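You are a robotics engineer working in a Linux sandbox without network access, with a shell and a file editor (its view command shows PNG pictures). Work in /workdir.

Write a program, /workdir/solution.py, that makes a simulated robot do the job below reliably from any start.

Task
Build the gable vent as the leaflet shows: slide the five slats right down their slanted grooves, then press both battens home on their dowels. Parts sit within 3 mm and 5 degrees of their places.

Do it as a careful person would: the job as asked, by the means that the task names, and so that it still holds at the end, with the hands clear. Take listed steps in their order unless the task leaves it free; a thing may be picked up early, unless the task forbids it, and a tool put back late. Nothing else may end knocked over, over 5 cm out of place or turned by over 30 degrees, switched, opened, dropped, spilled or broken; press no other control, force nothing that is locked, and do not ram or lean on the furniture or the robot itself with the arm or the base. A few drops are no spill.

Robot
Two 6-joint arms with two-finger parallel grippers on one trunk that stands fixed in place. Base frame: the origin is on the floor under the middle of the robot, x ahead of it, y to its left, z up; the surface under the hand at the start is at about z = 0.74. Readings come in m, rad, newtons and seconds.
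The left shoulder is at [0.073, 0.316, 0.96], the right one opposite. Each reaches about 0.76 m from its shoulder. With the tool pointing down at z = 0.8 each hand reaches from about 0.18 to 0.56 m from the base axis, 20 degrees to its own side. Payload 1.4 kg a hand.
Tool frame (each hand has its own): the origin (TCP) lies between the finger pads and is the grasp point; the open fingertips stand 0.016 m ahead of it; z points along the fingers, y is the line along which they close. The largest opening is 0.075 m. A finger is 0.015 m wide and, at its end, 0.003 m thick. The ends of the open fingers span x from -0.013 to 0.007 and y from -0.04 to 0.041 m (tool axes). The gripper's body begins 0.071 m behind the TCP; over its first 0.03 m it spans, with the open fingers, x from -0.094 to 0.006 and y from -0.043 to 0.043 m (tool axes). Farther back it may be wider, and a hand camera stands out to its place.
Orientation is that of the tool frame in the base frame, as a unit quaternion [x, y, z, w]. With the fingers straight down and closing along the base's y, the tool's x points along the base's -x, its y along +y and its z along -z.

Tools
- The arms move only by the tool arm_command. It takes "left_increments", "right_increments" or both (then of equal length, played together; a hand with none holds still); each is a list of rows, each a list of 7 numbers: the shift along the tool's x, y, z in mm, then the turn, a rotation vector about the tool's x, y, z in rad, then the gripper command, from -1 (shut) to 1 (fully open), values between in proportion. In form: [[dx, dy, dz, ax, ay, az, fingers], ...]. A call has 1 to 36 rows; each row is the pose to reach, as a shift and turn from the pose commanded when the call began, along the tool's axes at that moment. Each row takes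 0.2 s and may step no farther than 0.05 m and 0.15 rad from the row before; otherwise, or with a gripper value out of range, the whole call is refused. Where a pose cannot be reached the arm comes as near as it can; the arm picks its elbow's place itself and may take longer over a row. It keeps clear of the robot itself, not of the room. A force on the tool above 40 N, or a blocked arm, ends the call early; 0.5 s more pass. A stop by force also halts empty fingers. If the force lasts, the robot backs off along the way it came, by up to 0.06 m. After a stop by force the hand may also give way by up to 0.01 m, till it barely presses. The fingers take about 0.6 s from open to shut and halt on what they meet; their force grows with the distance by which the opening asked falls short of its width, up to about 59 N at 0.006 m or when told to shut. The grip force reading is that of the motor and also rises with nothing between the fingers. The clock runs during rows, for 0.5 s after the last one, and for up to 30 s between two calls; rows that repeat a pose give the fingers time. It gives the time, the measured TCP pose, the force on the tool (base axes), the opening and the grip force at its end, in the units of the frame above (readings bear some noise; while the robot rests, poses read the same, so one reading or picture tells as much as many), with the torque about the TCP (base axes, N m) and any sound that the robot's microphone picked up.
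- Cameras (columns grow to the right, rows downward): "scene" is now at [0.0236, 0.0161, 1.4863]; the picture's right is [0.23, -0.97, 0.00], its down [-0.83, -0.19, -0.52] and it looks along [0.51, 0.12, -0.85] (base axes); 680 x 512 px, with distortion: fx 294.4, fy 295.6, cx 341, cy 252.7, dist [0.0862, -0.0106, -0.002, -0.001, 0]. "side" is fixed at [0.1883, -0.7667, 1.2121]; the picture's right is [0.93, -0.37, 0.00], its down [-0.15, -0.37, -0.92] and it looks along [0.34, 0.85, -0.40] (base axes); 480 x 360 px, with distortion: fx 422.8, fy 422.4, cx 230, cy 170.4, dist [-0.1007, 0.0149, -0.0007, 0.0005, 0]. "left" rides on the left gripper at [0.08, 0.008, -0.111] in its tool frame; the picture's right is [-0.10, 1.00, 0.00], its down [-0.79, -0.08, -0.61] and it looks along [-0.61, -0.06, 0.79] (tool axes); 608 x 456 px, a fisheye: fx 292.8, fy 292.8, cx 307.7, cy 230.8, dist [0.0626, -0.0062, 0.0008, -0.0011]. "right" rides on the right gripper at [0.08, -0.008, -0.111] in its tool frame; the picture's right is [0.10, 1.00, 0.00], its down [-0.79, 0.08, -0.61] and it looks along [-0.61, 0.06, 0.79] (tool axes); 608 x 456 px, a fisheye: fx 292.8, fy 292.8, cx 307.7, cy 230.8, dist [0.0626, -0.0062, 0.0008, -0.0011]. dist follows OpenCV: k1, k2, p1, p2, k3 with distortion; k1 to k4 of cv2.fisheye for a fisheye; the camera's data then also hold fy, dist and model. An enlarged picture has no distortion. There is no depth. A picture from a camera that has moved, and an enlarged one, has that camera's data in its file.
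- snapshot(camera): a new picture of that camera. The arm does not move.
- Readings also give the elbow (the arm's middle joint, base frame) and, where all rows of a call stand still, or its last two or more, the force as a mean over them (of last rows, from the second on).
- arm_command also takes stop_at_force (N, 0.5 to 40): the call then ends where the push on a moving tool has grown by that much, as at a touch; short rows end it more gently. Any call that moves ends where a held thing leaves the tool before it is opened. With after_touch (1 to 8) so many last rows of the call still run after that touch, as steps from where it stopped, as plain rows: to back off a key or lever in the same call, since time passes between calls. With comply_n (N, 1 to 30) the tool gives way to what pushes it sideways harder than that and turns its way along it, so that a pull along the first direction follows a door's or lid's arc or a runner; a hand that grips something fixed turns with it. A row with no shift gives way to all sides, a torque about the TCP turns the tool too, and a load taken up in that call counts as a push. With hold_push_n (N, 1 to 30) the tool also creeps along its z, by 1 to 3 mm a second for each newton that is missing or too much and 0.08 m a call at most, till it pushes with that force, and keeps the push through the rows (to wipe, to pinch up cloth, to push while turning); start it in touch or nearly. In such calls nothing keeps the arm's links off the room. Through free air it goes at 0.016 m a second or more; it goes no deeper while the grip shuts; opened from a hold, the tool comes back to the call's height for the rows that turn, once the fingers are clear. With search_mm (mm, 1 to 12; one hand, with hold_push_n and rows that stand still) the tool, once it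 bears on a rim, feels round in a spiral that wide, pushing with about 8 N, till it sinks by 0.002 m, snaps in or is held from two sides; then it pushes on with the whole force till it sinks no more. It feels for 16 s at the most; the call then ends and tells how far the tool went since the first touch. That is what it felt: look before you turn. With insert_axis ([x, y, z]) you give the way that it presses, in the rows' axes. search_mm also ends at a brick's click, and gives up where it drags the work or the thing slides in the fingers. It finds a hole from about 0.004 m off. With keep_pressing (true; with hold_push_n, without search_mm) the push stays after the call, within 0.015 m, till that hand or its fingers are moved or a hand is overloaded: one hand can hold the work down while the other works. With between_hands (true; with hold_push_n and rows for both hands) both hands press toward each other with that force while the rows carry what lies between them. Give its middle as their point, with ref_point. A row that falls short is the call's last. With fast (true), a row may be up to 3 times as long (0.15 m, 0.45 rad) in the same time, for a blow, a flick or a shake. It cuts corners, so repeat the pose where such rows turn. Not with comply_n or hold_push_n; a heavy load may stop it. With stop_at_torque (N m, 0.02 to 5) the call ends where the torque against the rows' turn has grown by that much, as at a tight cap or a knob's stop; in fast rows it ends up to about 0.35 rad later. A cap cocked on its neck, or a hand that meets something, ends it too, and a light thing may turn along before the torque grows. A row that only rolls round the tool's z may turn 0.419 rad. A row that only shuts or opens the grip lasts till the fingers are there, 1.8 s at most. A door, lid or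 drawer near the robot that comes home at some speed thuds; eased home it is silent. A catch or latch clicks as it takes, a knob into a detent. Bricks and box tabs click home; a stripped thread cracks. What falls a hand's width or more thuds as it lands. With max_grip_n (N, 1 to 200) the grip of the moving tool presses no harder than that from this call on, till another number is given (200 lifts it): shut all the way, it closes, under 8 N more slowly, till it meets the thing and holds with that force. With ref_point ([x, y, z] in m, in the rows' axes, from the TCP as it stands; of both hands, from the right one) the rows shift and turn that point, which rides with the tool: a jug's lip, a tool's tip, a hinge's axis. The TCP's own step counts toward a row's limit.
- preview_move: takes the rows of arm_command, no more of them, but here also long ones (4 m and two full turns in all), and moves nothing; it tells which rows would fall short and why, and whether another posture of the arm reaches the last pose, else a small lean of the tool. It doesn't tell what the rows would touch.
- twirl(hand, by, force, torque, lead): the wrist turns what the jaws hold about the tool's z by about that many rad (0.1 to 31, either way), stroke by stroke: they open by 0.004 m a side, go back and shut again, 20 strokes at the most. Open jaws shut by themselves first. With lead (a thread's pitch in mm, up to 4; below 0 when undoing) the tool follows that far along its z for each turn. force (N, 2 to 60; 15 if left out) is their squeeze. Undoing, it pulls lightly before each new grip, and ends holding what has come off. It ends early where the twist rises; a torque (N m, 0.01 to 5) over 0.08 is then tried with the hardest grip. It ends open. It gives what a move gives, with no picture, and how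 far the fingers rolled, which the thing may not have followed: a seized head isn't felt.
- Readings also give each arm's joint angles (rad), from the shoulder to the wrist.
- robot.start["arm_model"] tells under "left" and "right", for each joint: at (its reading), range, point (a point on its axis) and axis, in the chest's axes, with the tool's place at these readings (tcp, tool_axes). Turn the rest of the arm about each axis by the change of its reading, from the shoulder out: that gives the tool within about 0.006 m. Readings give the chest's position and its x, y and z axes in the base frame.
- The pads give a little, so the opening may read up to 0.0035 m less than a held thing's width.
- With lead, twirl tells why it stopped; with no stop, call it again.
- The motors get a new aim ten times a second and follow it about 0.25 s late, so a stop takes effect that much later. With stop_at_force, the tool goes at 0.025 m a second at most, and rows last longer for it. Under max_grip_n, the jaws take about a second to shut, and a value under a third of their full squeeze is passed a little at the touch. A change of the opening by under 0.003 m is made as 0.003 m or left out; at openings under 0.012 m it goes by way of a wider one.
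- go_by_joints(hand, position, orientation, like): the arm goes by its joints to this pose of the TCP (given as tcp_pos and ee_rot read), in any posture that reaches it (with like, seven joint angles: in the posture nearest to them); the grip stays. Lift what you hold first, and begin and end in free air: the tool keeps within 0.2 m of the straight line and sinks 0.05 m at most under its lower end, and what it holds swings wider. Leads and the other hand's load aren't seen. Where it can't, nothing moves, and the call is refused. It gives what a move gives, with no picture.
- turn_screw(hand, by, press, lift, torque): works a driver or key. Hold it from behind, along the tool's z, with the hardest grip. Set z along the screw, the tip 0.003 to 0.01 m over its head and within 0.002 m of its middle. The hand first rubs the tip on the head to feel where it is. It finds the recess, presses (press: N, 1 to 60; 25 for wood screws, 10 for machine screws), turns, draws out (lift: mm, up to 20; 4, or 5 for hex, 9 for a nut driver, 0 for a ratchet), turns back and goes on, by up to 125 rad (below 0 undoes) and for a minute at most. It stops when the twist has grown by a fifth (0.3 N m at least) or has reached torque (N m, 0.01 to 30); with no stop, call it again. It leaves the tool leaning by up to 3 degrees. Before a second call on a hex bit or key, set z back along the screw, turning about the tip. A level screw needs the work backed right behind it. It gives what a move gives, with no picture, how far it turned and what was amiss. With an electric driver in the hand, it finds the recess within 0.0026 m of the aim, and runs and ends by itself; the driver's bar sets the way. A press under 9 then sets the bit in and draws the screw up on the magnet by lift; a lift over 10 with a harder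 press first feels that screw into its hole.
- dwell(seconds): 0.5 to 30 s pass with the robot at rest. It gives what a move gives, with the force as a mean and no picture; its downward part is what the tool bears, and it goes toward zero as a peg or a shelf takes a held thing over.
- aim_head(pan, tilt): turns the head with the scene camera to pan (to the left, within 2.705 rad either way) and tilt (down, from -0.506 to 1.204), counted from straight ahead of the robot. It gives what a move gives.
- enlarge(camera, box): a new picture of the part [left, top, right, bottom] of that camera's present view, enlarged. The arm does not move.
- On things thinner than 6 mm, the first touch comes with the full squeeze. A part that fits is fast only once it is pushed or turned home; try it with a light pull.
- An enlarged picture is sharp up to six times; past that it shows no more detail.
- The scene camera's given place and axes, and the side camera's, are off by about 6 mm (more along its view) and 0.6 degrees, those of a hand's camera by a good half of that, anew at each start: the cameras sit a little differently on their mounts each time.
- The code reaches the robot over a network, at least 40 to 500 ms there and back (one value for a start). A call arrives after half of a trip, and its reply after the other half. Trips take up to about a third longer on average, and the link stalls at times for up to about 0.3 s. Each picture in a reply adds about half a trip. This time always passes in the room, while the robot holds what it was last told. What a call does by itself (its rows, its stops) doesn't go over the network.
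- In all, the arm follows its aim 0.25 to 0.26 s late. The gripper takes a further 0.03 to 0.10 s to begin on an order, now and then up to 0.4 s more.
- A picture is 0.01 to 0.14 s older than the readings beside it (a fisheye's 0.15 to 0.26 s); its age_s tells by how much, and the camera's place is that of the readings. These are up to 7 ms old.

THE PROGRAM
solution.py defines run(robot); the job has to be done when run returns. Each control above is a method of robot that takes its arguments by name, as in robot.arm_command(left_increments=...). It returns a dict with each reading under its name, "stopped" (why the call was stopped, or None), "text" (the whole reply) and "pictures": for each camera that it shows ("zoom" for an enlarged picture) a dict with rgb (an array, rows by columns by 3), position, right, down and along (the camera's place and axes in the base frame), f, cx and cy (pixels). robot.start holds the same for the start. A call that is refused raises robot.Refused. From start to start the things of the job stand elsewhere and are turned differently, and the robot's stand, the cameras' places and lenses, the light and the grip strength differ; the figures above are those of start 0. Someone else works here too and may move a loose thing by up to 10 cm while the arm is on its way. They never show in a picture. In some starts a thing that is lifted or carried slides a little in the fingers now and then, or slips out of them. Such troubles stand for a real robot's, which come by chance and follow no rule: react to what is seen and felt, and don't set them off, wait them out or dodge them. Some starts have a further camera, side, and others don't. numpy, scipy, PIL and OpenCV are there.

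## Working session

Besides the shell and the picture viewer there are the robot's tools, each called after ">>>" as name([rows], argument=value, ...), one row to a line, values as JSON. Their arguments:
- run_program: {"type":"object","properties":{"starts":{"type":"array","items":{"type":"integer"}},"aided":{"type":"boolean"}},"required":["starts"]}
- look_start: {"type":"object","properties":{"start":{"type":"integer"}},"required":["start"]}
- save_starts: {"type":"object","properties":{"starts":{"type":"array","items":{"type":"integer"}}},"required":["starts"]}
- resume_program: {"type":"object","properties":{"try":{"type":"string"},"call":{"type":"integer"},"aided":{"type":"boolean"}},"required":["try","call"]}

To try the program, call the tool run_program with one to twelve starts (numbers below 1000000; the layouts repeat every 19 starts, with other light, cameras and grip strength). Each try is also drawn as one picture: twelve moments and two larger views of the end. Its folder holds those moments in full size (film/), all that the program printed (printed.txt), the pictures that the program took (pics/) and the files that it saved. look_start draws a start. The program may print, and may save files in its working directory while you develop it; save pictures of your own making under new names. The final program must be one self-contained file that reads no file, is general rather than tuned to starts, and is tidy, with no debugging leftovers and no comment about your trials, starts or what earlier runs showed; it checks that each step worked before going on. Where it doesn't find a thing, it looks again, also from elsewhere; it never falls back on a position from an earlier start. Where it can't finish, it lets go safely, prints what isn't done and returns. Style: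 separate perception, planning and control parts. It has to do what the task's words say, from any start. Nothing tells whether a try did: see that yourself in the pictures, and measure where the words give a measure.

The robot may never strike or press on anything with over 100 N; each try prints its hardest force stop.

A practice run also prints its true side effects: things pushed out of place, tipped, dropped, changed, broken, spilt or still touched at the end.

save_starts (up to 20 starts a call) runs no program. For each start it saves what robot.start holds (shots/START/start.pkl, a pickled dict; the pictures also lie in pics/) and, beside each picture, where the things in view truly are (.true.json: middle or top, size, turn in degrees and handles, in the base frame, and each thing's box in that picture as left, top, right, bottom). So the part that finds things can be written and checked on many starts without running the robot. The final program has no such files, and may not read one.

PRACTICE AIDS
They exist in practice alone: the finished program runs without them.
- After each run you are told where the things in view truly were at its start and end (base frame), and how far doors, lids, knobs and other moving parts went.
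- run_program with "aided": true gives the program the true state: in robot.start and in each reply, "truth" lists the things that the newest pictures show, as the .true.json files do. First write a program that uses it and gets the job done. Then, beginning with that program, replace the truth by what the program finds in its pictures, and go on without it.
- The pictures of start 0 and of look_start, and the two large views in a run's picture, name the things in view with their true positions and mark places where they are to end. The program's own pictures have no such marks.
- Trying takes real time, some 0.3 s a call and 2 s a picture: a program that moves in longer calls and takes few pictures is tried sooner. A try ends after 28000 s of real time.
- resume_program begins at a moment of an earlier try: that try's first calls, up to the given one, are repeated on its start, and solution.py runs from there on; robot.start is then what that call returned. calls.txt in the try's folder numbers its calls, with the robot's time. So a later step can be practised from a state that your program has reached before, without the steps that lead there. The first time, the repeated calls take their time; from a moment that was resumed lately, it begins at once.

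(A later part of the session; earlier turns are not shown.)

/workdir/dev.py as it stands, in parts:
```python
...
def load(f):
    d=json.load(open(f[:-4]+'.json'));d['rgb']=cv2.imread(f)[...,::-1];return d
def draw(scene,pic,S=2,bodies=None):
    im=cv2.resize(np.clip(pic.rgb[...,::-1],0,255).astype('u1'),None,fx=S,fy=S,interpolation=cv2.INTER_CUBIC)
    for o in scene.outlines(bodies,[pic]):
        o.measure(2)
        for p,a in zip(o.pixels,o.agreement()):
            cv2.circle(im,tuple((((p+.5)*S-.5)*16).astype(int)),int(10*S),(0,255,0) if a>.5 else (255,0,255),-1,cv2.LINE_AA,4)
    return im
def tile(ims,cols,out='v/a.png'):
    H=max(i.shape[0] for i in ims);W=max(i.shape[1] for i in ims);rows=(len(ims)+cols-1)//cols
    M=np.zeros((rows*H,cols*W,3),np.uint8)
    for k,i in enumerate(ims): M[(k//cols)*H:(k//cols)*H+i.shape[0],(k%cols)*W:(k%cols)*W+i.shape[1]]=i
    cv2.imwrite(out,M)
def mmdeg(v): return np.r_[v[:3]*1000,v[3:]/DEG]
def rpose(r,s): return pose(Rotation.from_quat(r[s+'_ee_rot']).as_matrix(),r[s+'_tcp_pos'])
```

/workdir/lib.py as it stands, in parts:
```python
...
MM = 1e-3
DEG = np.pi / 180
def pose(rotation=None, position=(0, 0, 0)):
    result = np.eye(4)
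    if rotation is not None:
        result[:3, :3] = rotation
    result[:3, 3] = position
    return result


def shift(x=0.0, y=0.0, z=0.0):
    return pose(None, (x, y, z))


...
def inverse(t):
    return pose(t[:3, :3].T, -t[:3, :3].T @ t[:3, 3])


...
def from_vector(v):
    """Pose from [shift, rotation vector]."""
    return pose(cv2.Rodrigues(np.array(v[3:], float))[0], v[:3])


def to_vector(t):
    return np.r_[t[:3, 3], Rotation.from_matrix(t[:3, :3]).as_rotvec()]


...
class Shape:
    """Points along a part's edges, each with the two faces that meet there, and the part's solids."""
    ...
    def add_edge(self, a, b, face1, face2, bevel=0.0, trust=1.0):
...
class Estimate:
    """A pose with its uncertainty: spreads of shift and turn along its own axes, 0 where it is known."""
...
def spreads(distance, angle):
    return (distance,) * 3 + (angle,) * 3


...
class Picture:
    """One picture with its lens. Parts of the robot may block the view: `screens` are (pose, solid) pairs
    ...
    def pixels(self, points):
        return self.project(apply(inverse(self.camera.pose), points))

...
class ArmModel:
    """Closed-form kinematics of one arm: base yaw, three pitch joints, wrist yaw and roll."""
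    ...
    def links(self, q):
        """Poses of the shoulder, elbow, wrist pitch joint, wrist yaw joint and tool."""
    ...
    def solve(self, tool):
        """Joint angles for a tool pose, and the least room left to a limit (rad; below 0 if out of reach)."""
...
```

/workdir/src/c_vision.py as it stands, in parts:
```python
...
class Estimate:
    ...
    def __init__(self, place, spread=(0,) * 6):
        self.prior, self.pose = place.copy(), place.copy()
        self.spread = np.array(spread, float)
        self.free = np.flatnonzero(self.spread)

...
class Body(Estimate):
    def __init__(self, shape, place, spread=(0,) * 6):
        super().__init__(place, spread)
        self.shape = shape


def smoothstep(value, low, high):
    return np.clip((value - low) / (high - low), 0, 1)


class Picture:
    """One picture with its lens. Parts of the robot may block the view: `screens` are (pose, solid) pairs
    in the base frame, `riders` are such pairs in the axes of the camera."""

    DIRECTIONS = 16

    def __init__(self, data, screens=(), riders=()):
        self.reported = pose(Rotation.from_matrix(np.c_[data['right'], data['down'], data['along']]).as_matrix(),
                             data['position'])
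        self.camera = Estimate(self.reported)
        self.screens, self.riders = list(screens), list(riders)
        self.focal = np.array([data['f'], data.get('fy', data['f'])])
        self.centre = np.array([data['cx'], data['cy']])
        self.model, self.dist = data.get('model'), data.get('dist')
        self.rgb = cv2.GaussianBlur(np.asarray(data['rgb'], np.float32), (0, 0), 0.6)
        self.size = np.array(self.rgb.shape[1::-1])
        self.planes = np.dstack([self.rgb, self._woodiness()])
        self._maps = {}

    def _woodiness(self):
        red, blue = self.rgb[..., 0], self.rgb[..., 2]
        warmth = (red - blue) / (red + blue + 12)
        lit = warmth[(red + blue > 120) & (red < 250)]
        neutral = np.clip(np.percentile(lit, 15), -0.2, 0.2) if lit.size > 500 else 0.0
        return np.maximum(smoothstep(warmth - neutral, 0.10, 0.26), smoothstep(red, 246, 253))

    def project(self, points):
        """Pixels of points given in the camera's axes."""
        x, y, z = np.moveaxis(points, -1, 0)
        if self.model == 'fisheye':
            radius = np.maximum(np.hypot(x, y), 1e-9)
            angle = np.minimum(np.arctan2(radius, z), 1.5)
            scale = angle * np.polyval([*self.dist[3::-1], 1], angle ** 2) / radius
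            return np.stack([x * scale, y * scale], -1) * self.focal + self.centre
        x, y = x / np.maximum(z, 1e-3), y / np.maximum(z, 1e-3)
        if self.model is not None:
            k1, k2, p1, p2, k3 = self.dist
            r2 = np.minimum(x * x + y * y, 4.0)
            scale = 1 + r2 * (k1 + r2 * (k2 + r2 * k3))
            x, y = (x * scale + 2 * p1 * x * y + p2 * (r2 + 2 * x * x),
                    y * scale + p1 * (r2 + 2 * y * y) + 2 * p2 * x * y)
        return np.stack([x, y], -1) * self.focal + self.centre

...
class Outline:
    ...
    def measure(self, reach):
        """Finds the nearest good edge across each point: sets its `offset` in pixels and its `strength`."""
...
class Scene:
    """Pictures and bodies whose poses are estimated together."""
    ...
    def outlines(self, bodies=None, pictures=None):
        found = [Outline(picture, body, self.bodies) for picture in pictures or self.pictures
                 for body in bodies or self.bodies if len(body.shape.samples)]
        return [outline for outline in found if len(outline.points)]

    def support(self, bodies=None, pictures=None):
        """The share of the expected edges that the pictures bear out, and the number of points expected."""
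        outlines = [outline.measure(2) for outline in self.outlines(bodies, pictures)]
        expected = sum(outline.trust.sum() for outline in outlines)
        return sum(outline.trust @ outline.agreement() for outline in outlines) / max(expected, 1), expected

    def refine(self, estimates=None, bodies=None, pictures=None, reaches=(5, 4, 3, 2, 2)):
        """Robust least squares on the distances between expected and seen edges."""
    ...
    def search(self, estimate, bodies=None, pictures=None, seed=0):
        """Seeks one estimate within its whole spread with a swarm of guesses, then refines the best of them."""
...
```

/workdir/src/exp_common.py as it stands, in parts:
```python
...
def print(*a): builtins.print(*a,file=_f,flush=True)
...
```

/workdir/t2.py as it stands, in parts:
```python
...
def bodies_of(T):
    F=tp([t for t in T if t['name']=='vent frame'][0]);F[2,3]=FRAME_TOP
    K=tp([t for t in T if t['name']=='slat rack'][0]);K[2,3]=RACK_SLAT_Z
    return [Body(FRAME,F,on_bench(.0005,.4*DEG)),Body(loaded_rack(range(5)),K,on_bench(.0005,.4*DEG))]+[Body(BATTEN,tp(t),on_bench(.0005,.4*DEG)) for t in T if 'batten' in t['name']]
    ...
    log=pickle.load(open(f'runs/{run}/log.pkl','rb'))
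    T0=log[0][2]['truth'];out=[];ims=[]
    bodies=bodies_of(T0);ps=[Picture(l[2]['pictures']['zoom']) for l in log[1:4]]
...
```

View /workdir/v/a.png

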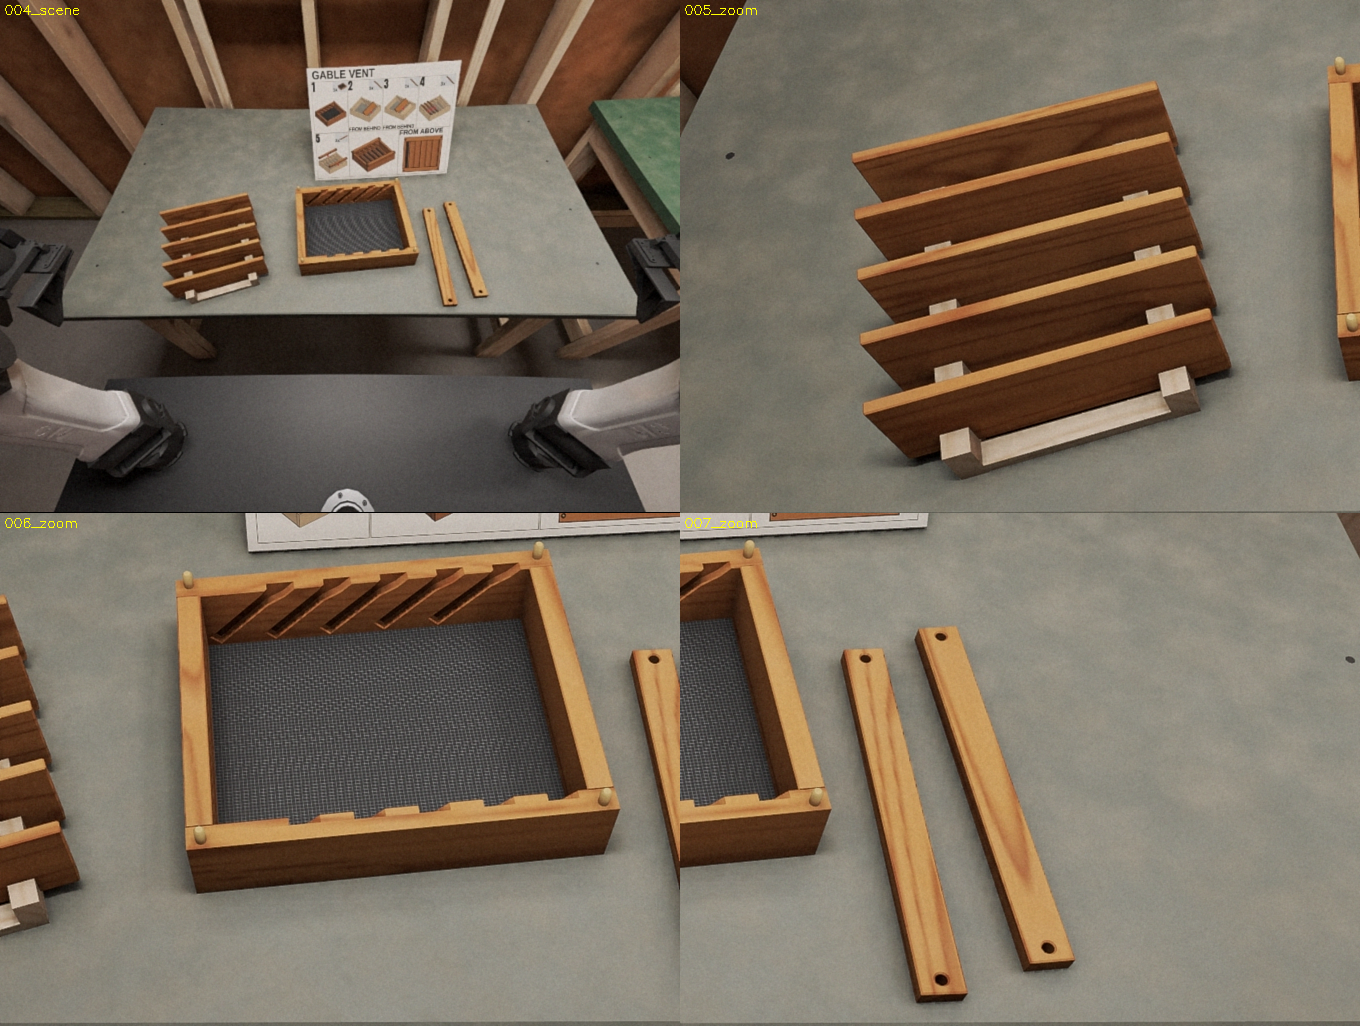

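```bash
cd /workdir; sed -i "s/T0=log\[0\]\[2\]\['truth'\]/T0=truth(int(run.split('start')[1]))/" t2.py; sed -i "s/K=tp(\[t for t in T if t\['name'\]=='slat rack'\]\[0\])/K=tp(sorted([t for t in T if t['name']=='cedar slat'],key=lambda t:t['centre'][0])[2])/" t2.py; python3 t2.py
```

```text
012_start1 scene (np.float64(0.9566475219693862), np.float64(3984.8)) [-2.48  3.33 -6.8   0.53  0.21 -0.32] [array([-0.21,  0.02,  0.03]), array([0.23, 0.03, 0.3 ]), array([-0.07, -0.29,  0.55]), array([-0.01, -0.24,  0.24])]
left [   0.87 1858.6 ] [ 4.09 -0.96 -3.83 -0.31  0.35  0.53] [0.22 0.3  0.17 0.05 0.03 0.02]
left [   0.93 1000.  ] [ 8.04  0.33 -4.55  0.31 -0.58 -0.2 ] [0.49 0.73 0.24 0.15 0.1  0.06]
left [  0.9 864.2] [ 7.65 -1.21 -3.43 -0.15 -0.59 -0.73] [0.4  0.61 0.29 0.09 0.07 0.06]
left [  0.9 861.8] [ 7.32 -0.98 -2.86 -0.14 -0.58 -0.74] [0.41 0.62 0.28 0.09 0.07 0.06]
left [  0.91 863.2 ] [ 7.77 -2.63 -4.66 -0.15 -0.81 -0.59] [0.41 0.61 0.28 0.09 0.06 0.06]
left [  0.9 861. ] [ 7.35 -1.9  -4.04 -0.15 -0.66 -0.61] [0.41 0.61 0.3  0.09 0.07 0.06]
left [  0.9 859.4] [ 8.11 -2.32 -4.36 -0.13 -0.79 -0.58] [0.41 0.61 0.29 0.09 0.07 0.06]
left [  0.9 880.2] [ 8.16 -1.97 -3.94 -0.11 -0.67 -0.61] [0.42 0.64 0.29 0.09 0.07 0.06]
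left [  0.9 876.2] [ 8.06 -1.88 -4.38 -0.13 -0.76 -0.6 ] [0.41 0.62 0.29 0.09 0.07 0.06]
left [   0.87 1120.2 ] [ 6.72 -1.53 -3.88 -0.27 -0.37 -0.28] [0.42 0.34 0.18 0.06 0.07 0.04]
left [   0.91 1001.4 ] [ 7.99 -0.77 -5.05 -0.16 -0.51 -0.19] [0.66 0.42 0.57 0.08 0.11 0.05]
left [   0.91 1247.  ] [ 2.9   1.51 -3.45  0.14  0.69  0.22] [0.36 0.39 0.18 0.07 0.07 0.04]
left [   0.91 1358.2 ] [ 2.31  3.69 -2.13  0.22  0.51  0.61] [0.29 0.35 0.21 0.06 0.05 0.04]
left [   0.89 1935.8 ] [ 3.71 -0.58 -3.68 -0.19  0.45  0.38] [0.19 0.3  0.16 0.05 0.03 0.03]
left [   0.87 1975.8 ] [ 2.92  0.42 -2.69 -0.19  0.3   0.46] [0.2  0.3  0.17 0.06 0.03 0.03]
left [   0.88 1960.  ] [ 3.75 -0.43 -4.02 -0.24  0.45  0.37] [0.2  0.31 0.17 0.06 0.03 0.03]
left [   0.89 1872.2 ] [ 2.88  0.09 -3.45 -0.23  0.33  0.49] [0.2  0.3  0.17 0.05 0.03 0.03]
left [   0.88 1913.  ] [ 4.17 -0.4  -3.82 -0.2   0.54  0.29] [0.2  0.3  0.17 0.05 0.03 0.03]
left [   0.88 1978.2 ] [ 3.31 -0.18 -3.1  -0.21  0.35  0.42] [0.2  0.31 0.17 0.06 0.03 0.03]
left [   0.88 1948.  ] [ 4.06 -0.65 -4.13 -0.23  0.49  0.3 ] [0.2  0.31 0.17 0.06 0.03 0.03]
left [   0.9 1717.6] [ 4.93 -3.38 -3.55 -0.43 -0.26  0.25] [0.2  0.27 0.12 0.05 0.03 0.02]
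left [   0.8 1096.4] [ 2.59  3.27 -2.62  0.51  0.51  0.66] [0.22 0.2  0.16 0.04 0.04 0.04]
left [   0.87 1269.2 ] [ 2.66  4.08 -3.67  0.33  0.54  0.52] [0.4  0.34 0.17 0.06 0.07 0.06]
left [  0.88 994.  ] [ 7.59  0.33 -4.94  0.19 -0.5  -0.33] [0.49 0.99 0.37 0.18 0.09 0.07]
left [   0.85 1660.  ] [ 2.64 -0.38 -2.91 -0.42  0.29  0.36] [0.28 0.39 0.32 0.06 0.04 0.02]
left [   0.9 1533. ] [ 1.96  0.92 -3.18 -0.19  0.51  0.39] [0.21 0.23 0.13 0.04 0.04 0.02]
right [   0.87 1757.2 ] [ 0.32 -2.69  1.35 -0.34  0.2  -5.  ] [0.15 0.23 0.12 0.05 0.03 0.02]
right [   0.87 1758.8 ] [ 0.02  2.8  -1.09  2.33  1.   -3.01] [0.27 0.31 0.16 0.05 0.04 0.03]
right [   0.86 1153.8 ] [-5.92 -1.03 -3.4   1.83  3.28 -2.14] [0.49 0.5  0.43 0.09 0.08 0.05]
right [   0.86 1143.4 ] [-6.14 -0.22 -2.48  1.72  3.38 -2.29] [0.5  0.51 0.44 0.09 0.08 0.05]
right [   0.86 1164.6 ] [-5.77 -1.26 -3.73  1.87  3.23 -2.11] [0.49 0.48 0.42 0.09 0.08 0.05]
right [   0.85 1220.2 ] [-6.02 -1.42 -3.95  1.79  3.33 -2.11] [0.46 0.44 0.42 0.08 0.08 0.04]
right [   0.85 1137.6 ] [-6.29 -0.76 -3.95  1.66  3.33 -2.28] [0.49 0.5  0.44 0.09 0.08 0.05]
right [   0.86 1175.6 ] [-6.2  -1.37 -2.21  1.87  3.33 -2.1 ] [0.49 0.49 0.43 0.09 0.08 0.05]
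right [   0.85 1130.6 ] [-6.42 -1.05 -3.62  1.63  3.37 -2.24] [0.49 0.52 0.43 0.09 0.08 0.05]
right [   0.89 1001.  ] [-4.34 -1.34 -0.23  1.52  3.39 -1.81] [0.45 0.45 0.51 0.09 0.08 0.05]
right [  0.89 837.  ] [-3.   -0.78 -1.64  2.28  3.15 -2.41] [0.55 0.44 0.26 0.08 0.1  0.05]
right [   0.9 1755. ] [-1.34  0.43  0.04  1.09  0.53 -4.55] [0.21 0.24 0.11 0.05 0.03 0.02]
right [  0.87 875.  ] [-6.77  3.06 -4.92  2.58  1.74 -3.2 ] [0.47 0.56 0.21 0.09 0.08 0.05]
right [   0.87 2073.  ] [ 0.61  1.4  -0.57  1.74  0.75 -3.79] [0.23 0.24 0.16 0.05 0.04 0.02]
right [   0.87 2056.6 ] [ 0.56  1.5  -0.3   1.77  0.66 -3.77] [0.23 0.24 0.16 0.05 0.04 0.02]
right [   0.88 2077.4 ] [ 0.71  0.99 -0.48  1.66  0.74 -3.77] [0.23 0.24 0.16 0.05 0.04 0.02]
right [   0.87 2058.8 ] [ 0.    1.31 -0.5   1.68  0.53 -3.69] [0.23 0.24 0.15 0.05 0.04 0.02]
right [   0.88 2068.8 ] [ 1.21  1.46 -0.43  1.71  0.76 -3.81] [0.23 0.24 0.16 0.05 0.04 0.02]
right [   0.87 2076.2 ] [ 0.19  1.   -0.06  1.74  0.74 -3.67] [0.23 0.25 0.16 0.05 0.04 0.02]
right [   0.88 2081.2 ] [ 0.71  1.35 -0.48  1.66  0.78 -3.76] [0.23 0.25 0.15 0.05 0.04 0.02]
right [   0.91 1294.4 ] [-3.92  0.99 -1.56  1.67  1.17 -4.04] [0.23 0.27 0.13 0.04 0.04 0.03]
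right [   0.85 1109.8 ] [-6.9   0.91 -4.7   2.11  3.17 -2.63] [0.58 0.36 0.48 0.08 0.1  0.05]
right [   0.86 1046.8 ] [-3.37 -1.44 -0.85  2.02  3.72 -2.55] [0.34 0.34 0.16 0.07 0.06 0.04]
right [   0.87 1044.8 ] [-3.83 -1.55 -2.88  2.    3.38 -0.81] [0.38 0.28 0.1  0.05 0.06 0.05]
right [   0.89 1657.2 ] [ 2.39  3.61 -0.9   1.74  0.76 -3.93] [0.22 0.3  0.15 0.06 0.04 0.02]
right [   0.92 1574.2 ] [ 1.94  0.26  0.09  0.1  -0.09 -4.49] [0.23 0.27 0.12 0.05 0.03 0.02]
012_start3 scene (np.float64(0.9617758595445456), np.float64(3462.2)) [-1.66 -0.83 -8.74  0.3   0.43 -0.12] [array([0.1 , 0.31, 0.2 ]), array([-0.12, -0.11, -0.13]), array([0.1 , 0.1 , 0.07]), array([ 0.35, -0.15, -0.01])]
moved at 37
012_start28 scene (np.float64(0.9341731340240756), np.float64(4078.8)) [ 5.65  3.3   0.18  0.42 -0.01 -0.6 ] [array([-0.09,  0.1 , -0.12]), array([ 0.07,  0.11, -0.29]), array([ 0.06, -0.1 ,  0.25]), array([-0.06, -0.05,  0.6 ])]
```

```bash
cd /workdir; cat > t3.py <<'E'
from dev import *
from scipy.optimize import least_squares
for run in ('012_start1','012_start3','012_start28'):
  D=pickle.load(open(f'v/{run}.pkl','rb'));st=pickle.load(open(f'shots/{run.split("start")[1]}/start.pkl','rb'))
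  for side in('left','right'):
    A=ArmModel(side,st);d=[o for o in D if o['side']==side]
    good=[o['sup'][0]>.7 for o in d]
    qs=np.array([A.solve(o['tool'])[0] for o in d]);dq=np.sign(np.diff(qs,axis=0,prepend=qs[:1]))
    for mode in(0,1,2,3):
        def res(v,raw=False):
            R=[]
            for o,q,s,g in zip(d,qs,dq,good):
                if not g: continue
                mount=inverse(o['tool'])@o['reported'];off=v[:6]*2*DEG
                if mode>=1: off=off+v[12:18]*s*.1*DEG
                if mode>=2:
                    L=A.links(q);P=L[4][:3,3]
                    rad=lambda T:np.hypot(*(T[:2,3]-A.base[:2]))
                    off=off+v[18:21]@np.array([[0,rad(L[3])+rad(L[1]),0,0,0,0],[0,0,rad(L[3])-rad(L[1]),0,0,0],[0,0,0,rad(L[4])-rad(L[2]),0,0]])*2*DEG
                if mode>=3: off=off+v[21:27]*(q-qs.mean(0))*1*DEG
                T=A.links(q+off)[4]@mount@from_vector(v[6:12]*spreads(.003,.35*DEG))
                e=to_vector(inverse(T@inverse(mount))@o['cam']@inverse(mount))
                R.append(e)
            R=np.array(R)
            return R if raw else np.r_[(R/spreads(.0007,.15*DEG)).ravel(),v]
        v=least_squares(res,np.zeros(27)).x;R=res(v,True)
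        print(run,side,mode,sum(good),'rms',mmdeg(R.std(0)),'dq',v[:6]*2,'mount',mmdeg(v[6:12]*spreads(.003,.35*DEG)) if mode==0 else v[12:18]*.1 if mode==1 else v[18:21]*2 if mode==2 else v[21:27])
E
python3 t3.py
```

```text
012_start1 left 0 26 rms [0.85 0.67 0.6  0.16 0.15 0.15] dq [ 0.35 -0.48  1.26 -1.48  0.37  0.14] mount [ 5.49  1.99 -5.29  0.24  0.04 -0.14]
012_start1 left 1 26 rms [0.79 0.6  0.6  0.14 0.15 0.14] dq [ 0.35 -0.46  1.3  -1.54  0.38  0.13] mount [-0.06  0.02 -0.02  0.01  0.   -0.02]
012_start1 left 2 26 rms [0.78 0.61 0.55 0.12 0.14 0.14] dq [ 0.36 -0.89  1.   -1.42  0.36  0.13] mount [0.71 0.91 0.86]
012_start1 left 3 26 rms [0.68 0.56 0.56 0.12 0.13 0.09] dq [ 0.35 -0.88  1.24 -1.36  0.34  0.12] mount [ 0.4  -0.01 -0.18 -0.19  0.6   0.06]
012_start1 right 0 26 rms [1.4  1.75 1.33 0.16 0.14 0.15] dq [ 0.32  1.12 -2.34  3.13  1.88 -2.56] mount [ 6.45 -4.48  3.18 -0.21  0.18 -0.25]
012_start1 right 1 26 rms [1.32 1.62 1.32 0.16 0.14 0.16] dq [ 0.31  1.14 -2.34  3.1   1.87 -2.57] mount [-0.09 -0.05 -0.01 -0.05 -0.02  0.02]
012_start1 right 2 26 rms [1.08 1.45 1.11 0.19 0.19 0.18] dq [ 0.3   1.55 -2.62  2.95  1.79 -2.57] mount [-0.7   0.76  3.81]
012_start1 right 3 26 rms [0.92 1.16 1.06 0.19 0.17 0.22] dq [ 0.39  0.17 -2.96  3.04  1.82 -2.5 ] mount [-0.46 -1.37  0.34  0.03 -0.41 -0.09]
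012_start3 left 0 26 rms [0.6  0.69 0.41 0.11 0.1  0.13] dq [-0.27  0.33 -0.3   0.67 -0.08  1.04] mount [ 3.3   2.16 -1.56 -0.01  0.12 -0.07]
012_start3 left 1 26 rms [0.51 0.54 0.41 0.1  0.09 0.12] dq [-0.26  0.35 -0.29  0.64 -0.07  1.04] mount [-0.07  0.02  0.01 -0.04 -0.02 -0.04]
012_start3 left 2 26 rms [0.5  0.54 0.39 0.09 0.09 0.12] dq [-0.26  0.14 -0.53  0.7  -0.08  1.04] mount [0.32 0.75 1.14]
012_start3 left 3 26 rms [0.52 0.55 0.38 0.08 0.08 0.1 ] dq [-0.27 -0.42 -0.53  0.74 -0.09  1.04] mount [ 0.13 -0.66 -0.07 -0.13  0.27  0.  ]
012_start3 right 0 26 rms [1.51 1.34 1.18 0.28 0.25 0.19] dq [-0.99  0.93 -1.01  2.2  -0.33  2.19] mount [ 2.54 -1.17  2.41  0.26  0.18  0.13]
012_start3 right 1 26 rms [1.4  1.23 1.2  0.26 0.26 0.19] dq [-0.96  0.85 -1.03  2.28 -0.32  2.22] mount [-0.07 -0.02 -0.1  -0.09  0.01 -0.  ]
012_start3 right 2 26 rms [1.35 1.23 1.14 0.25 0.28 0.18] dq [-0.99  0.8  -1.66  2.34 -0.3   2.2 ] mount [-0.1   2.45  1.02]
012_start3 right 3 26 rms [1.18 1.11 1.07 0.24 0.26 0.21] dq [-1.05 -0.34 -1.43  1.86 -0.35  2.16] mount [-0.16 -2.09 -0.36  0.31  0.66  0.02]
012_start28 left 0 26 rms [1.35 1.01 0.59 0.14 0.09 0.12] dq [ 0.27  0.59 -0.87  1.48  0.29 -4.69] mount [ 2.49 -0.99 -3.95 -0.08 -0.1   0.05]
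012_start28 left 1 26 rms [1.2  0.81 0.58 0.15 0.09 0.13] dq [ 0.26  0.66 -0.82  1.36  0.3  -4.69] mount [-0.1  -0.01  0.02 -0.02 -0.03 -0.04]
012_start28 left 2 26 rms [1.1  0.75 0.56 0.13 0.1  0.13] dq [ 0.25  0.54 -0.61  1.46  0.29 -4.71] mount [ 0.08 -1.31  3.25]
012_start28 left 3 26 rms [0.93 0.69 0.59 0.13 0.11 0.16] dq [ 0.26  0.61 -0.79  1.41  0.3  -4.72] mount [-0.24  0.14  0.16  0.03  0.01 -0.01]
012_start28 right 0 26 rms [1.44 1.25 1.22 0.15 0.17 0.17] dq [ 0.78 -0.71  2.62 -4.25  1.09 -0.21] mount [ 0.72  3.42 -8.61 -0.28 -0.07 -0.08]
012_start28 right 1 26 rms [1.42 1.22 1.15 0.15 0.16 0.17] dq [ 0.79 -0.69  2.66 -4.29  1.1  -0.2 ] mount [-0.06  0.05  0.01  0.06  0.01 -0.01]
012_start28 right 2 26 rms [0.96 0.93 0.6  0.16 0.14 0.14] dq [ 0.91 -2.03  3.06 -3.77  1.2  -0.13] mount [ 1.87 -1.4  -1.45]
012_start28 right 3 26 rms [0.82 0.73 0.72 0.17 0.14 0.13] dq [ 0.86 -1.54  3.15 -3.68  1.18 -0.17] mount [ 0.43  0.53 -0.19 -0.22 -0.2  -0.02]
```

```bash
cd /workdir; cat > t4.py <<'E'
from dev import *
log=pickle.load(open('runs/012_start3/log.pkl','rb'))
ims=[]
for side in('left','right'):
    L=[l for l in log[4:] if l[1]==side]
    M=np.median([l[2]['pictures'][side]['rgb'] for l in L],0);M=(M/255)**.6*255
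    r=L[0];p=Picture(r[2]['pictures'][side]);p.camera=Estimate(inverse(rpose(r[0],side))@p.reported);print(mmdeg(to_vector(p.camera.pose)),r[0][side+'_finger_gap'])
    S=3;im=cv2.resize(M[...,::-1].astype('u1'),None,fx=S,fy=S,interpolation=cv2.INTER_CUBIC)
    for s in(-1,1):
        for x,z in((7,16),(-13,16),(0,0),(7,0),(7,-20),(7,-40),(7,-70)):
            u=p.pixels(np.array([x,s*37.5,z])*MM);cv2.circle(im,tuple(((u+.5)*S).astype(int)),3,(0,0,255),-1)
    ims.append(im[160*S:400*S,60*S:560*S])
tile(ims,1)
E
python3 t4.py
```

```text
[  79.95    6.93 -110.64  -28.54  -31.36   91.77] 0.0749
[  79.98   -7.61 -110.19  -30.55  -27.68   81.07] 0.0749
```

View /workdir/v/a.png

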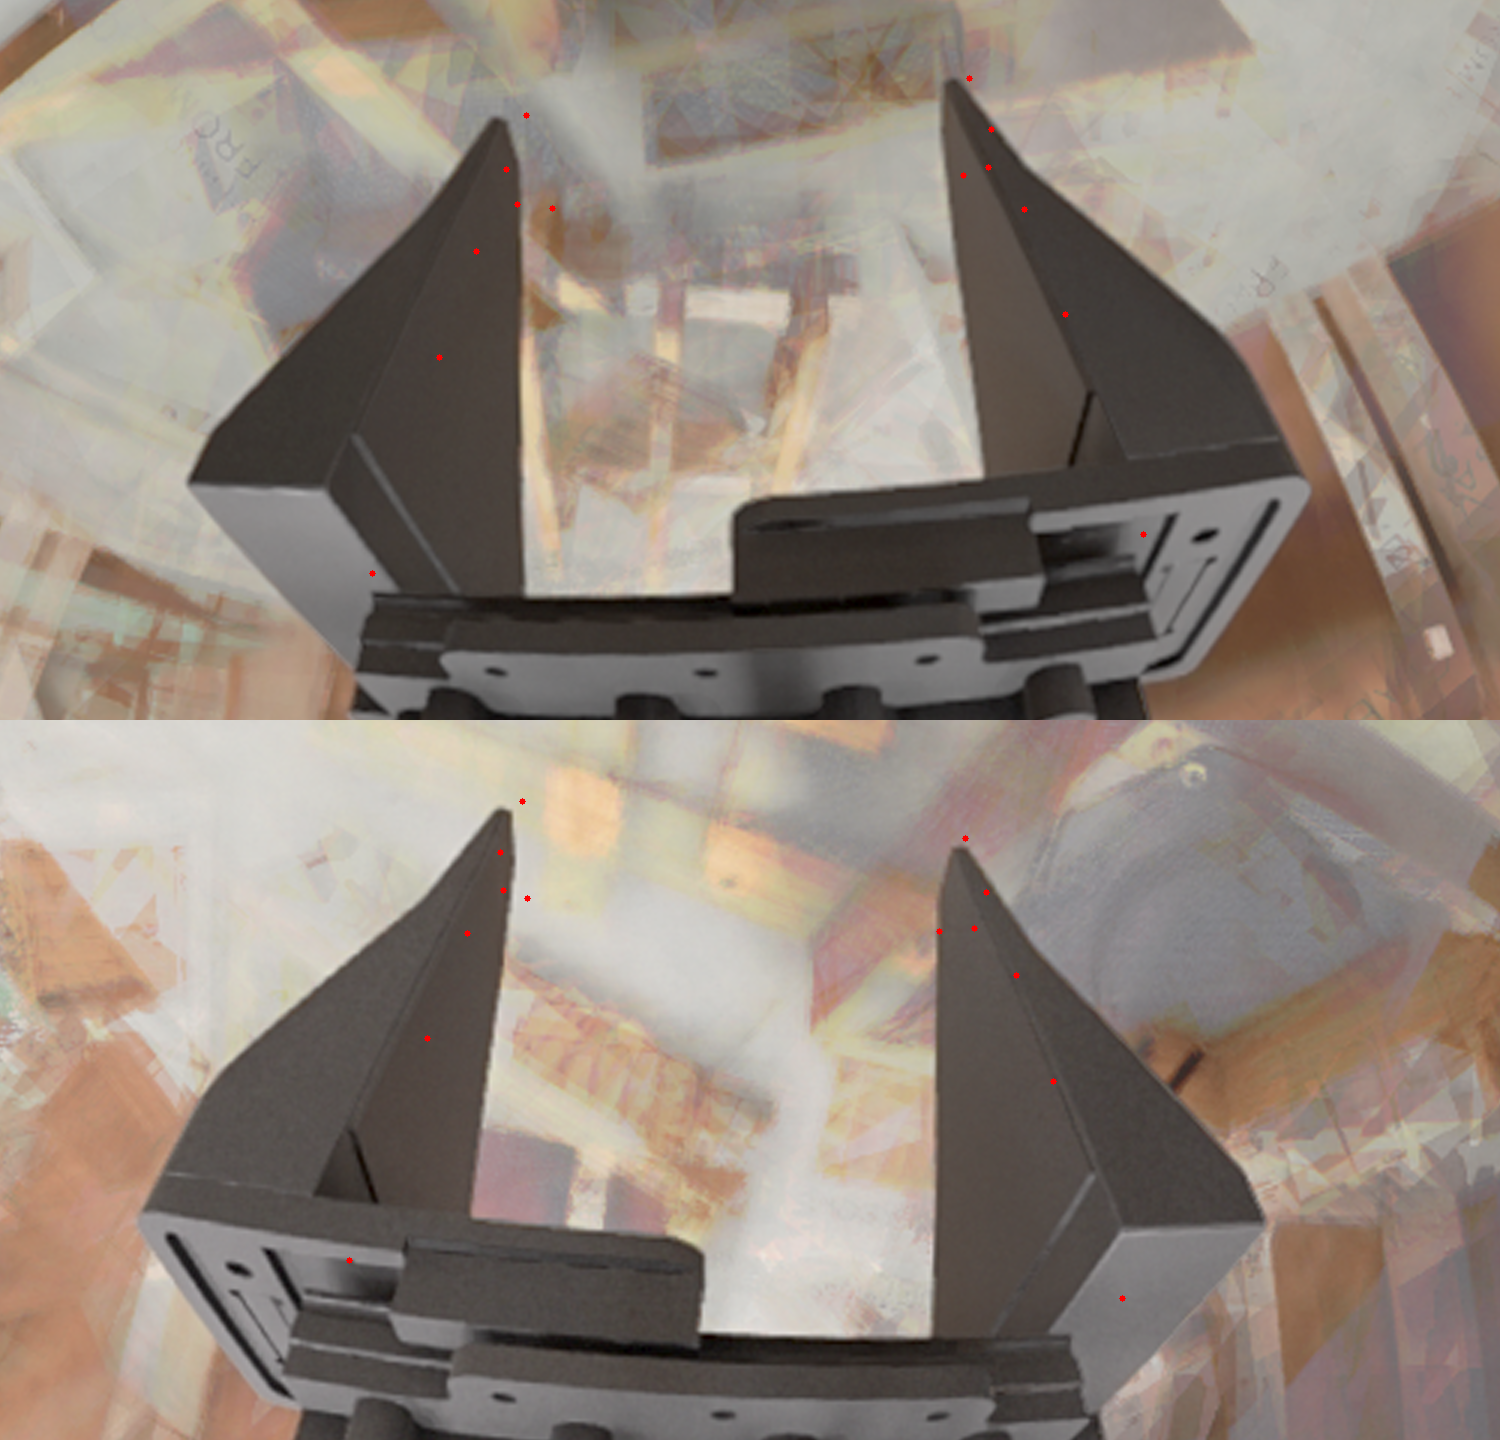

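```bash
cd /workdir; cat > t5.py <<'E'
from dev import *
from scipy.optimize import least_squares
log=pickle.load(open('runs/012_start3/log.pkl','rb'))
P={}
for side in('left','right'):
    r=[l for l in log[4:] if l[1]==side][0];p=Picture(r[2]['pictures'][side]);p.m=inverse(rpose(r[0],side))@p.reported;P[side]=p
obs=[('left',-1,0,498,118),('left',-1,1,430,205),('left',-1,2,212,435),('left',-1,3,190,485),('left',-1,4,328,487),('left',-1,5,517,165),
('left',1,0,952,80),('left',1,1,1025,165),('left',1,2,1232,342),('left',1,5,943,125),
('right',-1,0,505,90),('right',-1,1,420,185),('right',-1,2,215,360),('right',-1,5,513,135),('right',1,0,960,127),('right',1,2,1245,450),('right',1,3,1263,502),('right',1,4,1122,508),('right',1,5,940,175)]
lines=[('left',-1,525,595),('left',1,985,478),('right',-1,470,498),('right',1,933,618)]
X0=np.array([[7,39,16],[7,44,-5],[7,62,-45],[7,62,-52],[7,37.5,-52],[0,37.5,14],[-50,37.5,-30]])
def res(v):
    X=X0+v[12:].reshape(-1,3);R=[]
    for i,s in enumerate(P): P[s].camera=Estimate(P[s].m@from_vector(v[6*i:6*i+6]*spreads(.0035,.35*DEG)))
    for s,f,k,u,w in obs: R+=list((P[s].pixels(X[k]*[1,f,1]*MM)-(np.array([u,w])/3+[60,160]-.5))/.7)
    for s,f,u,w in lines:
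        c=P[s].pixels((X[5]+np.linspace(0,2,400)[:,None]*(X[6]-X[5]))*[1,f,1]*MM);t=np.array([u,w])/3+[60,160]-.5
        R.append((np.interp(t[1],c[:,1],c[:,0])-t[0])/.7)
    return np.r_[R,v[:12],(X[0,2]-16)*3,(X[0,1]-39)*2,(X[4:,1]-37.5)*3,(X[:5,0]-6.5)/2,(X[6,2]+30),v[12:]/100]
r=least_squares(res,np.zeros(12+21));print(r.cost,r.fun[:42]);print(X0+r.x[12:].reshape(-1,3));print(r.x[:12].reshape(2,6)*[3.5,3.5,3.5,.35,.35,.35])
E
python3 t5.py
```

```text
105.07428625620983 [-0.45  0.71 -2.03  5.65  0.5  -5.14  0.63 -0.28  0.28  0.23  0.06 -0.57 -0.98 -2.1   0.5  -1.33  0.9   3.39 -0.64 -0.48  0.37 -0.75  3.31 -3.96 -2.5   4.15  0.84  0.86  0.73  2.12 -2.18 -3.24  0.61
  0.28  0.02 -0.13  0.88  0.41  0.45  0.82 -0.73 -0.39]
[[  1.93  38.81  16.01]
 [  1.4   44.8   -9.81]
 [ 15.59  50.04 -61.5 ]
 [  6.7   57.99 -62.78]
 [  9.72  37.62 -64.97]
 [ -7.75  37.68  16.24]
 [-39.25  37.29 -29.99]]
[[ 3.2   4.11  1.96  0.01  0.51  0.64]
 [ 0.35  3.21  2.41  0.32  0.4  -0.54]]
```

```bash
cd /workdir; python3 - <<'E'
s=open('src/c_vision.py').read()
s=s.replace('''    def __init__(self, data, screens=(), riders=()):''','''    def __init__(self, data, screens=(), riders=(), matter=woodiness):''')
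s=s.replace("np.dstack([self.rgb, self._woodiness()])","np.dstack([self.rgb, matter(self.rgb)])")
a=s.index("    def _woodiness");b=s.index("    def project")
s=s[:a]+s[b:]
s=s.replace('''class Picture:''','''def woodiness(rgb):
    """0 to 1 for each pixel: warmer than the picture's greys, or burnt out."""
    red, blue = rgb[..., 0], rgb[..., 2]
    warmth = (red - blue) / (red + blue + 12)
    lit = warmth[(red + blue > 120) & (red < 250)]
    neutral = np.clip(np.percentile(lit, 15), -0.2, 0.2) if lit.size > 500 else 0.0
    return np.maximum(smoothstep(warmth - neutral, 0.10, 0.26), smoothstep(red, 246, 253))


def darkness(rgb):
    return 1 - smoothstep(rgb.max(-1), 70, 130)


class Picture:''')
open('src/c_vision.py','w').write(s)
E
cat > t6.py <<'E'
from dev import *
from scipy.optimize import least_squares
# points: tip outer, kink, corner, inner tip, inner rear
X=np.array([[2,40,15.],[1.4,44.8,-9.8],[3,56,-45],[-7.75,37.5,16.2],[-45,37.5,-38.5],[2,38.5,16.5]])
def shape(X):
    sh=Shape();sh.SPACING=1*MM
    for s in(-1,1):
        P=X*[1,s,1]*MM
        sh.add_edge(P[0],P[1],(1,0,0),(0,s,0));sh.add_edge(P[1],P[2],(1,0,0),(0,s,0));sh.add_edge(P[3],P[4],(0,-s,0),(-.83,0,.56))
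    return sh
pics=[]
for s in range(59):
    d=pickle.load(open(f'shots/{s}/start.pkl','rb'))
    for side in('left','right'):
        p=Picture(d['pictures'][side],matter=darkness);p.m=inverse(rpose(d,side))@p.reported;p.side=side;p.camera=Estimate(p.m,spreads(.0035,.35*DEG));pics.append(p)
        if abs(d[side+'_finger_gap']-.075)>.001: print('gap',s)
print(np.mean([mmdeg(to_vector(p.m)) for p in pics[::2]],0),np.std([mmdeg(to_vector(p.m)) for p in pics[::2]],0))
for it in range(4):
    B=Body(shape(X),np.eye(4));E=[];offs=[]
    for p in pics:
        sc=Scene([p],[B])
        if it<2: p.camera.pose=p.m;sc.search(p.camera)
        sc.refine([p.camera]);p.sup=sc.support()[0]
        e=to_vector(inverse(p.m)@p.camera.pose);E.append(np.r_[(p.camera.pose[:3,3]-p.m[:3,3])*1000,e[3:]/DEG,p.sup])
        o=sc.outlines()[0].measure(3);p.o=o;p.target=o.pixels+o.across*o.offset[:,None]
    E=np.array(E);print('L',E[::2].mean(0),E[::2].std(0));print('R',E[1::2].mean(0),E[1::2].std(0),np.sort(E[:,6])[:8])
    def res(v):
        Y=X+v.reshape(-1,3);R=[]
        for p in pics:
            if p.sup<.6: continue
            for e in range(6):
                k=p.o.edge==e
                if k.sum()<3: continue
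                a,b=[(0,1),(1,2),(3,4)][e%3];f=-1 if e<3 else 1
                A,Bq=X[a]*[1,f,1]*MM,X[b]*[1,f,1]*MM
                t=(p.o.points[k]-A)@(Bq-A)/((Bq-A)@(Bq-A))
                pts=(Y[a]+t[:,None]*(Y[b]-Y[a]))*[1,f,1]*MM
                R.append((((p.pixels(pts)-p.target[k])*p.o.across[k]).sum(1)*p.o.strength[k])[::3])
        return np.r_[np.concatenate(R),v*3,(Y[3:5,1]-37.5)*100]
    v=least_squares(res,np.zeros(18),loss='soft_l1',max_nfev=4).x;X=X+v.reshape(-1,3)
    m=E[E[:,6]>.6,:3].mean(0);X[:,0]-=m[0];X[:,2]-=m[2];print(X[:5].round(1).tolist())
    for p in pics: p.camera.pose=shift(-m[0]*MM,0,-m[2]*MM)@p.camera.pose
print(mmdeg(pics[0].camera.doubt))
w=np.argsort(E[:,6])
tile([draw(Scene([pics[i]],[B]),pics[i],2)[300:750,200:1050] for i in list(w[:4])+[0,1]],2)
E
python3 t6.py
```

```text
[  80.29    7.78 -111.06  -28.43  -31.37   91.77] [0.7  0.81 0.24 0.08 0.09 0.07]
L [-4.45  0.67 -2.53  0.1   0.01  0.07  0.91] [2.51 2.19 3.35 0.14 0.08 0.15 0.02]
R [-4.77  0.16 -2.57  0.15  0.06  0.    0.91] [2.91 2.25 3.59 0.12 0.09 0.14 0.02] [0.8  0.86 0.86 0.87 0.87 0.87 0.88 0.88]
[[7.0, 39.7, 17.5], [7.5, 44.6, -13.2], [8.1, 56.1, -42.5], [-2.8, 37.5, 18.6], [-42.5, 38.0, -35.2]]
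L [ 0.14  0.66 -0.11  0.11  0.01  0.09  0.95] [2.53 2.22 3.37 0.17 0.09 0.17 0.02]
R [-0.09  0.01 -0.13  0.11  0.12 -0.01  0.95] [2.89 2.27 3.62 0.15 0.1  0.16 0.01] [0.83 0.92 0.93 0.93 0.93 0.94 0.94 0.94]
[[7.1, 39.5, 17.6], [7.7, 44.5, -13.4], [8.3, 55.9, -42.4], [-2.8, 37.5, 18.6], [-42.6, 38.1, -34.9]]
L [0.21 0.61 0.   0.06 0.02 0.09 0.95] [2.54 2.21 3.37 0.17 0.09 0.17 0.02]
R [-0.01  0.03 -0.02  0.06  0.11 -0.02  0.96] [2.9  2.27 3.62 0.15 0.1  0.16 0.01] [0.83 0.92 0.93 0.93 0.93 0.94 0.94 0.94]
[[7.1, 39.4, 17.6], [7.8, 44.4, -13.7], [8.3, 55.8, -42.4], [-2.8, 37.5, 18.6], [-42.5, 38.0, -34.9]]
L [ 0.18  0.59 -0.01  0.04  0.03  0.1   0.95] [2.54 2.21 3.36 0.16 0.09 0.17 0.02]
R [-0.04  0.05 -0.03  0.03  0.1  -0.02  0.96] [2.9  2.26 3.62 0.15 0.1  0.16 0.01] [0.83 0.92 0.92 0.93 0.93 0.94 0.94 0.94]
[[7.2, 39.3, 17.6], [7.9, 44.3, -13.9], [8.4, 55.7, -42.5], [-2.9, 37.5, 18.6], [-42.3, 38.0, -35.0]]
[0.82 0.41 0.34 0.2  0.29 0.17]
```

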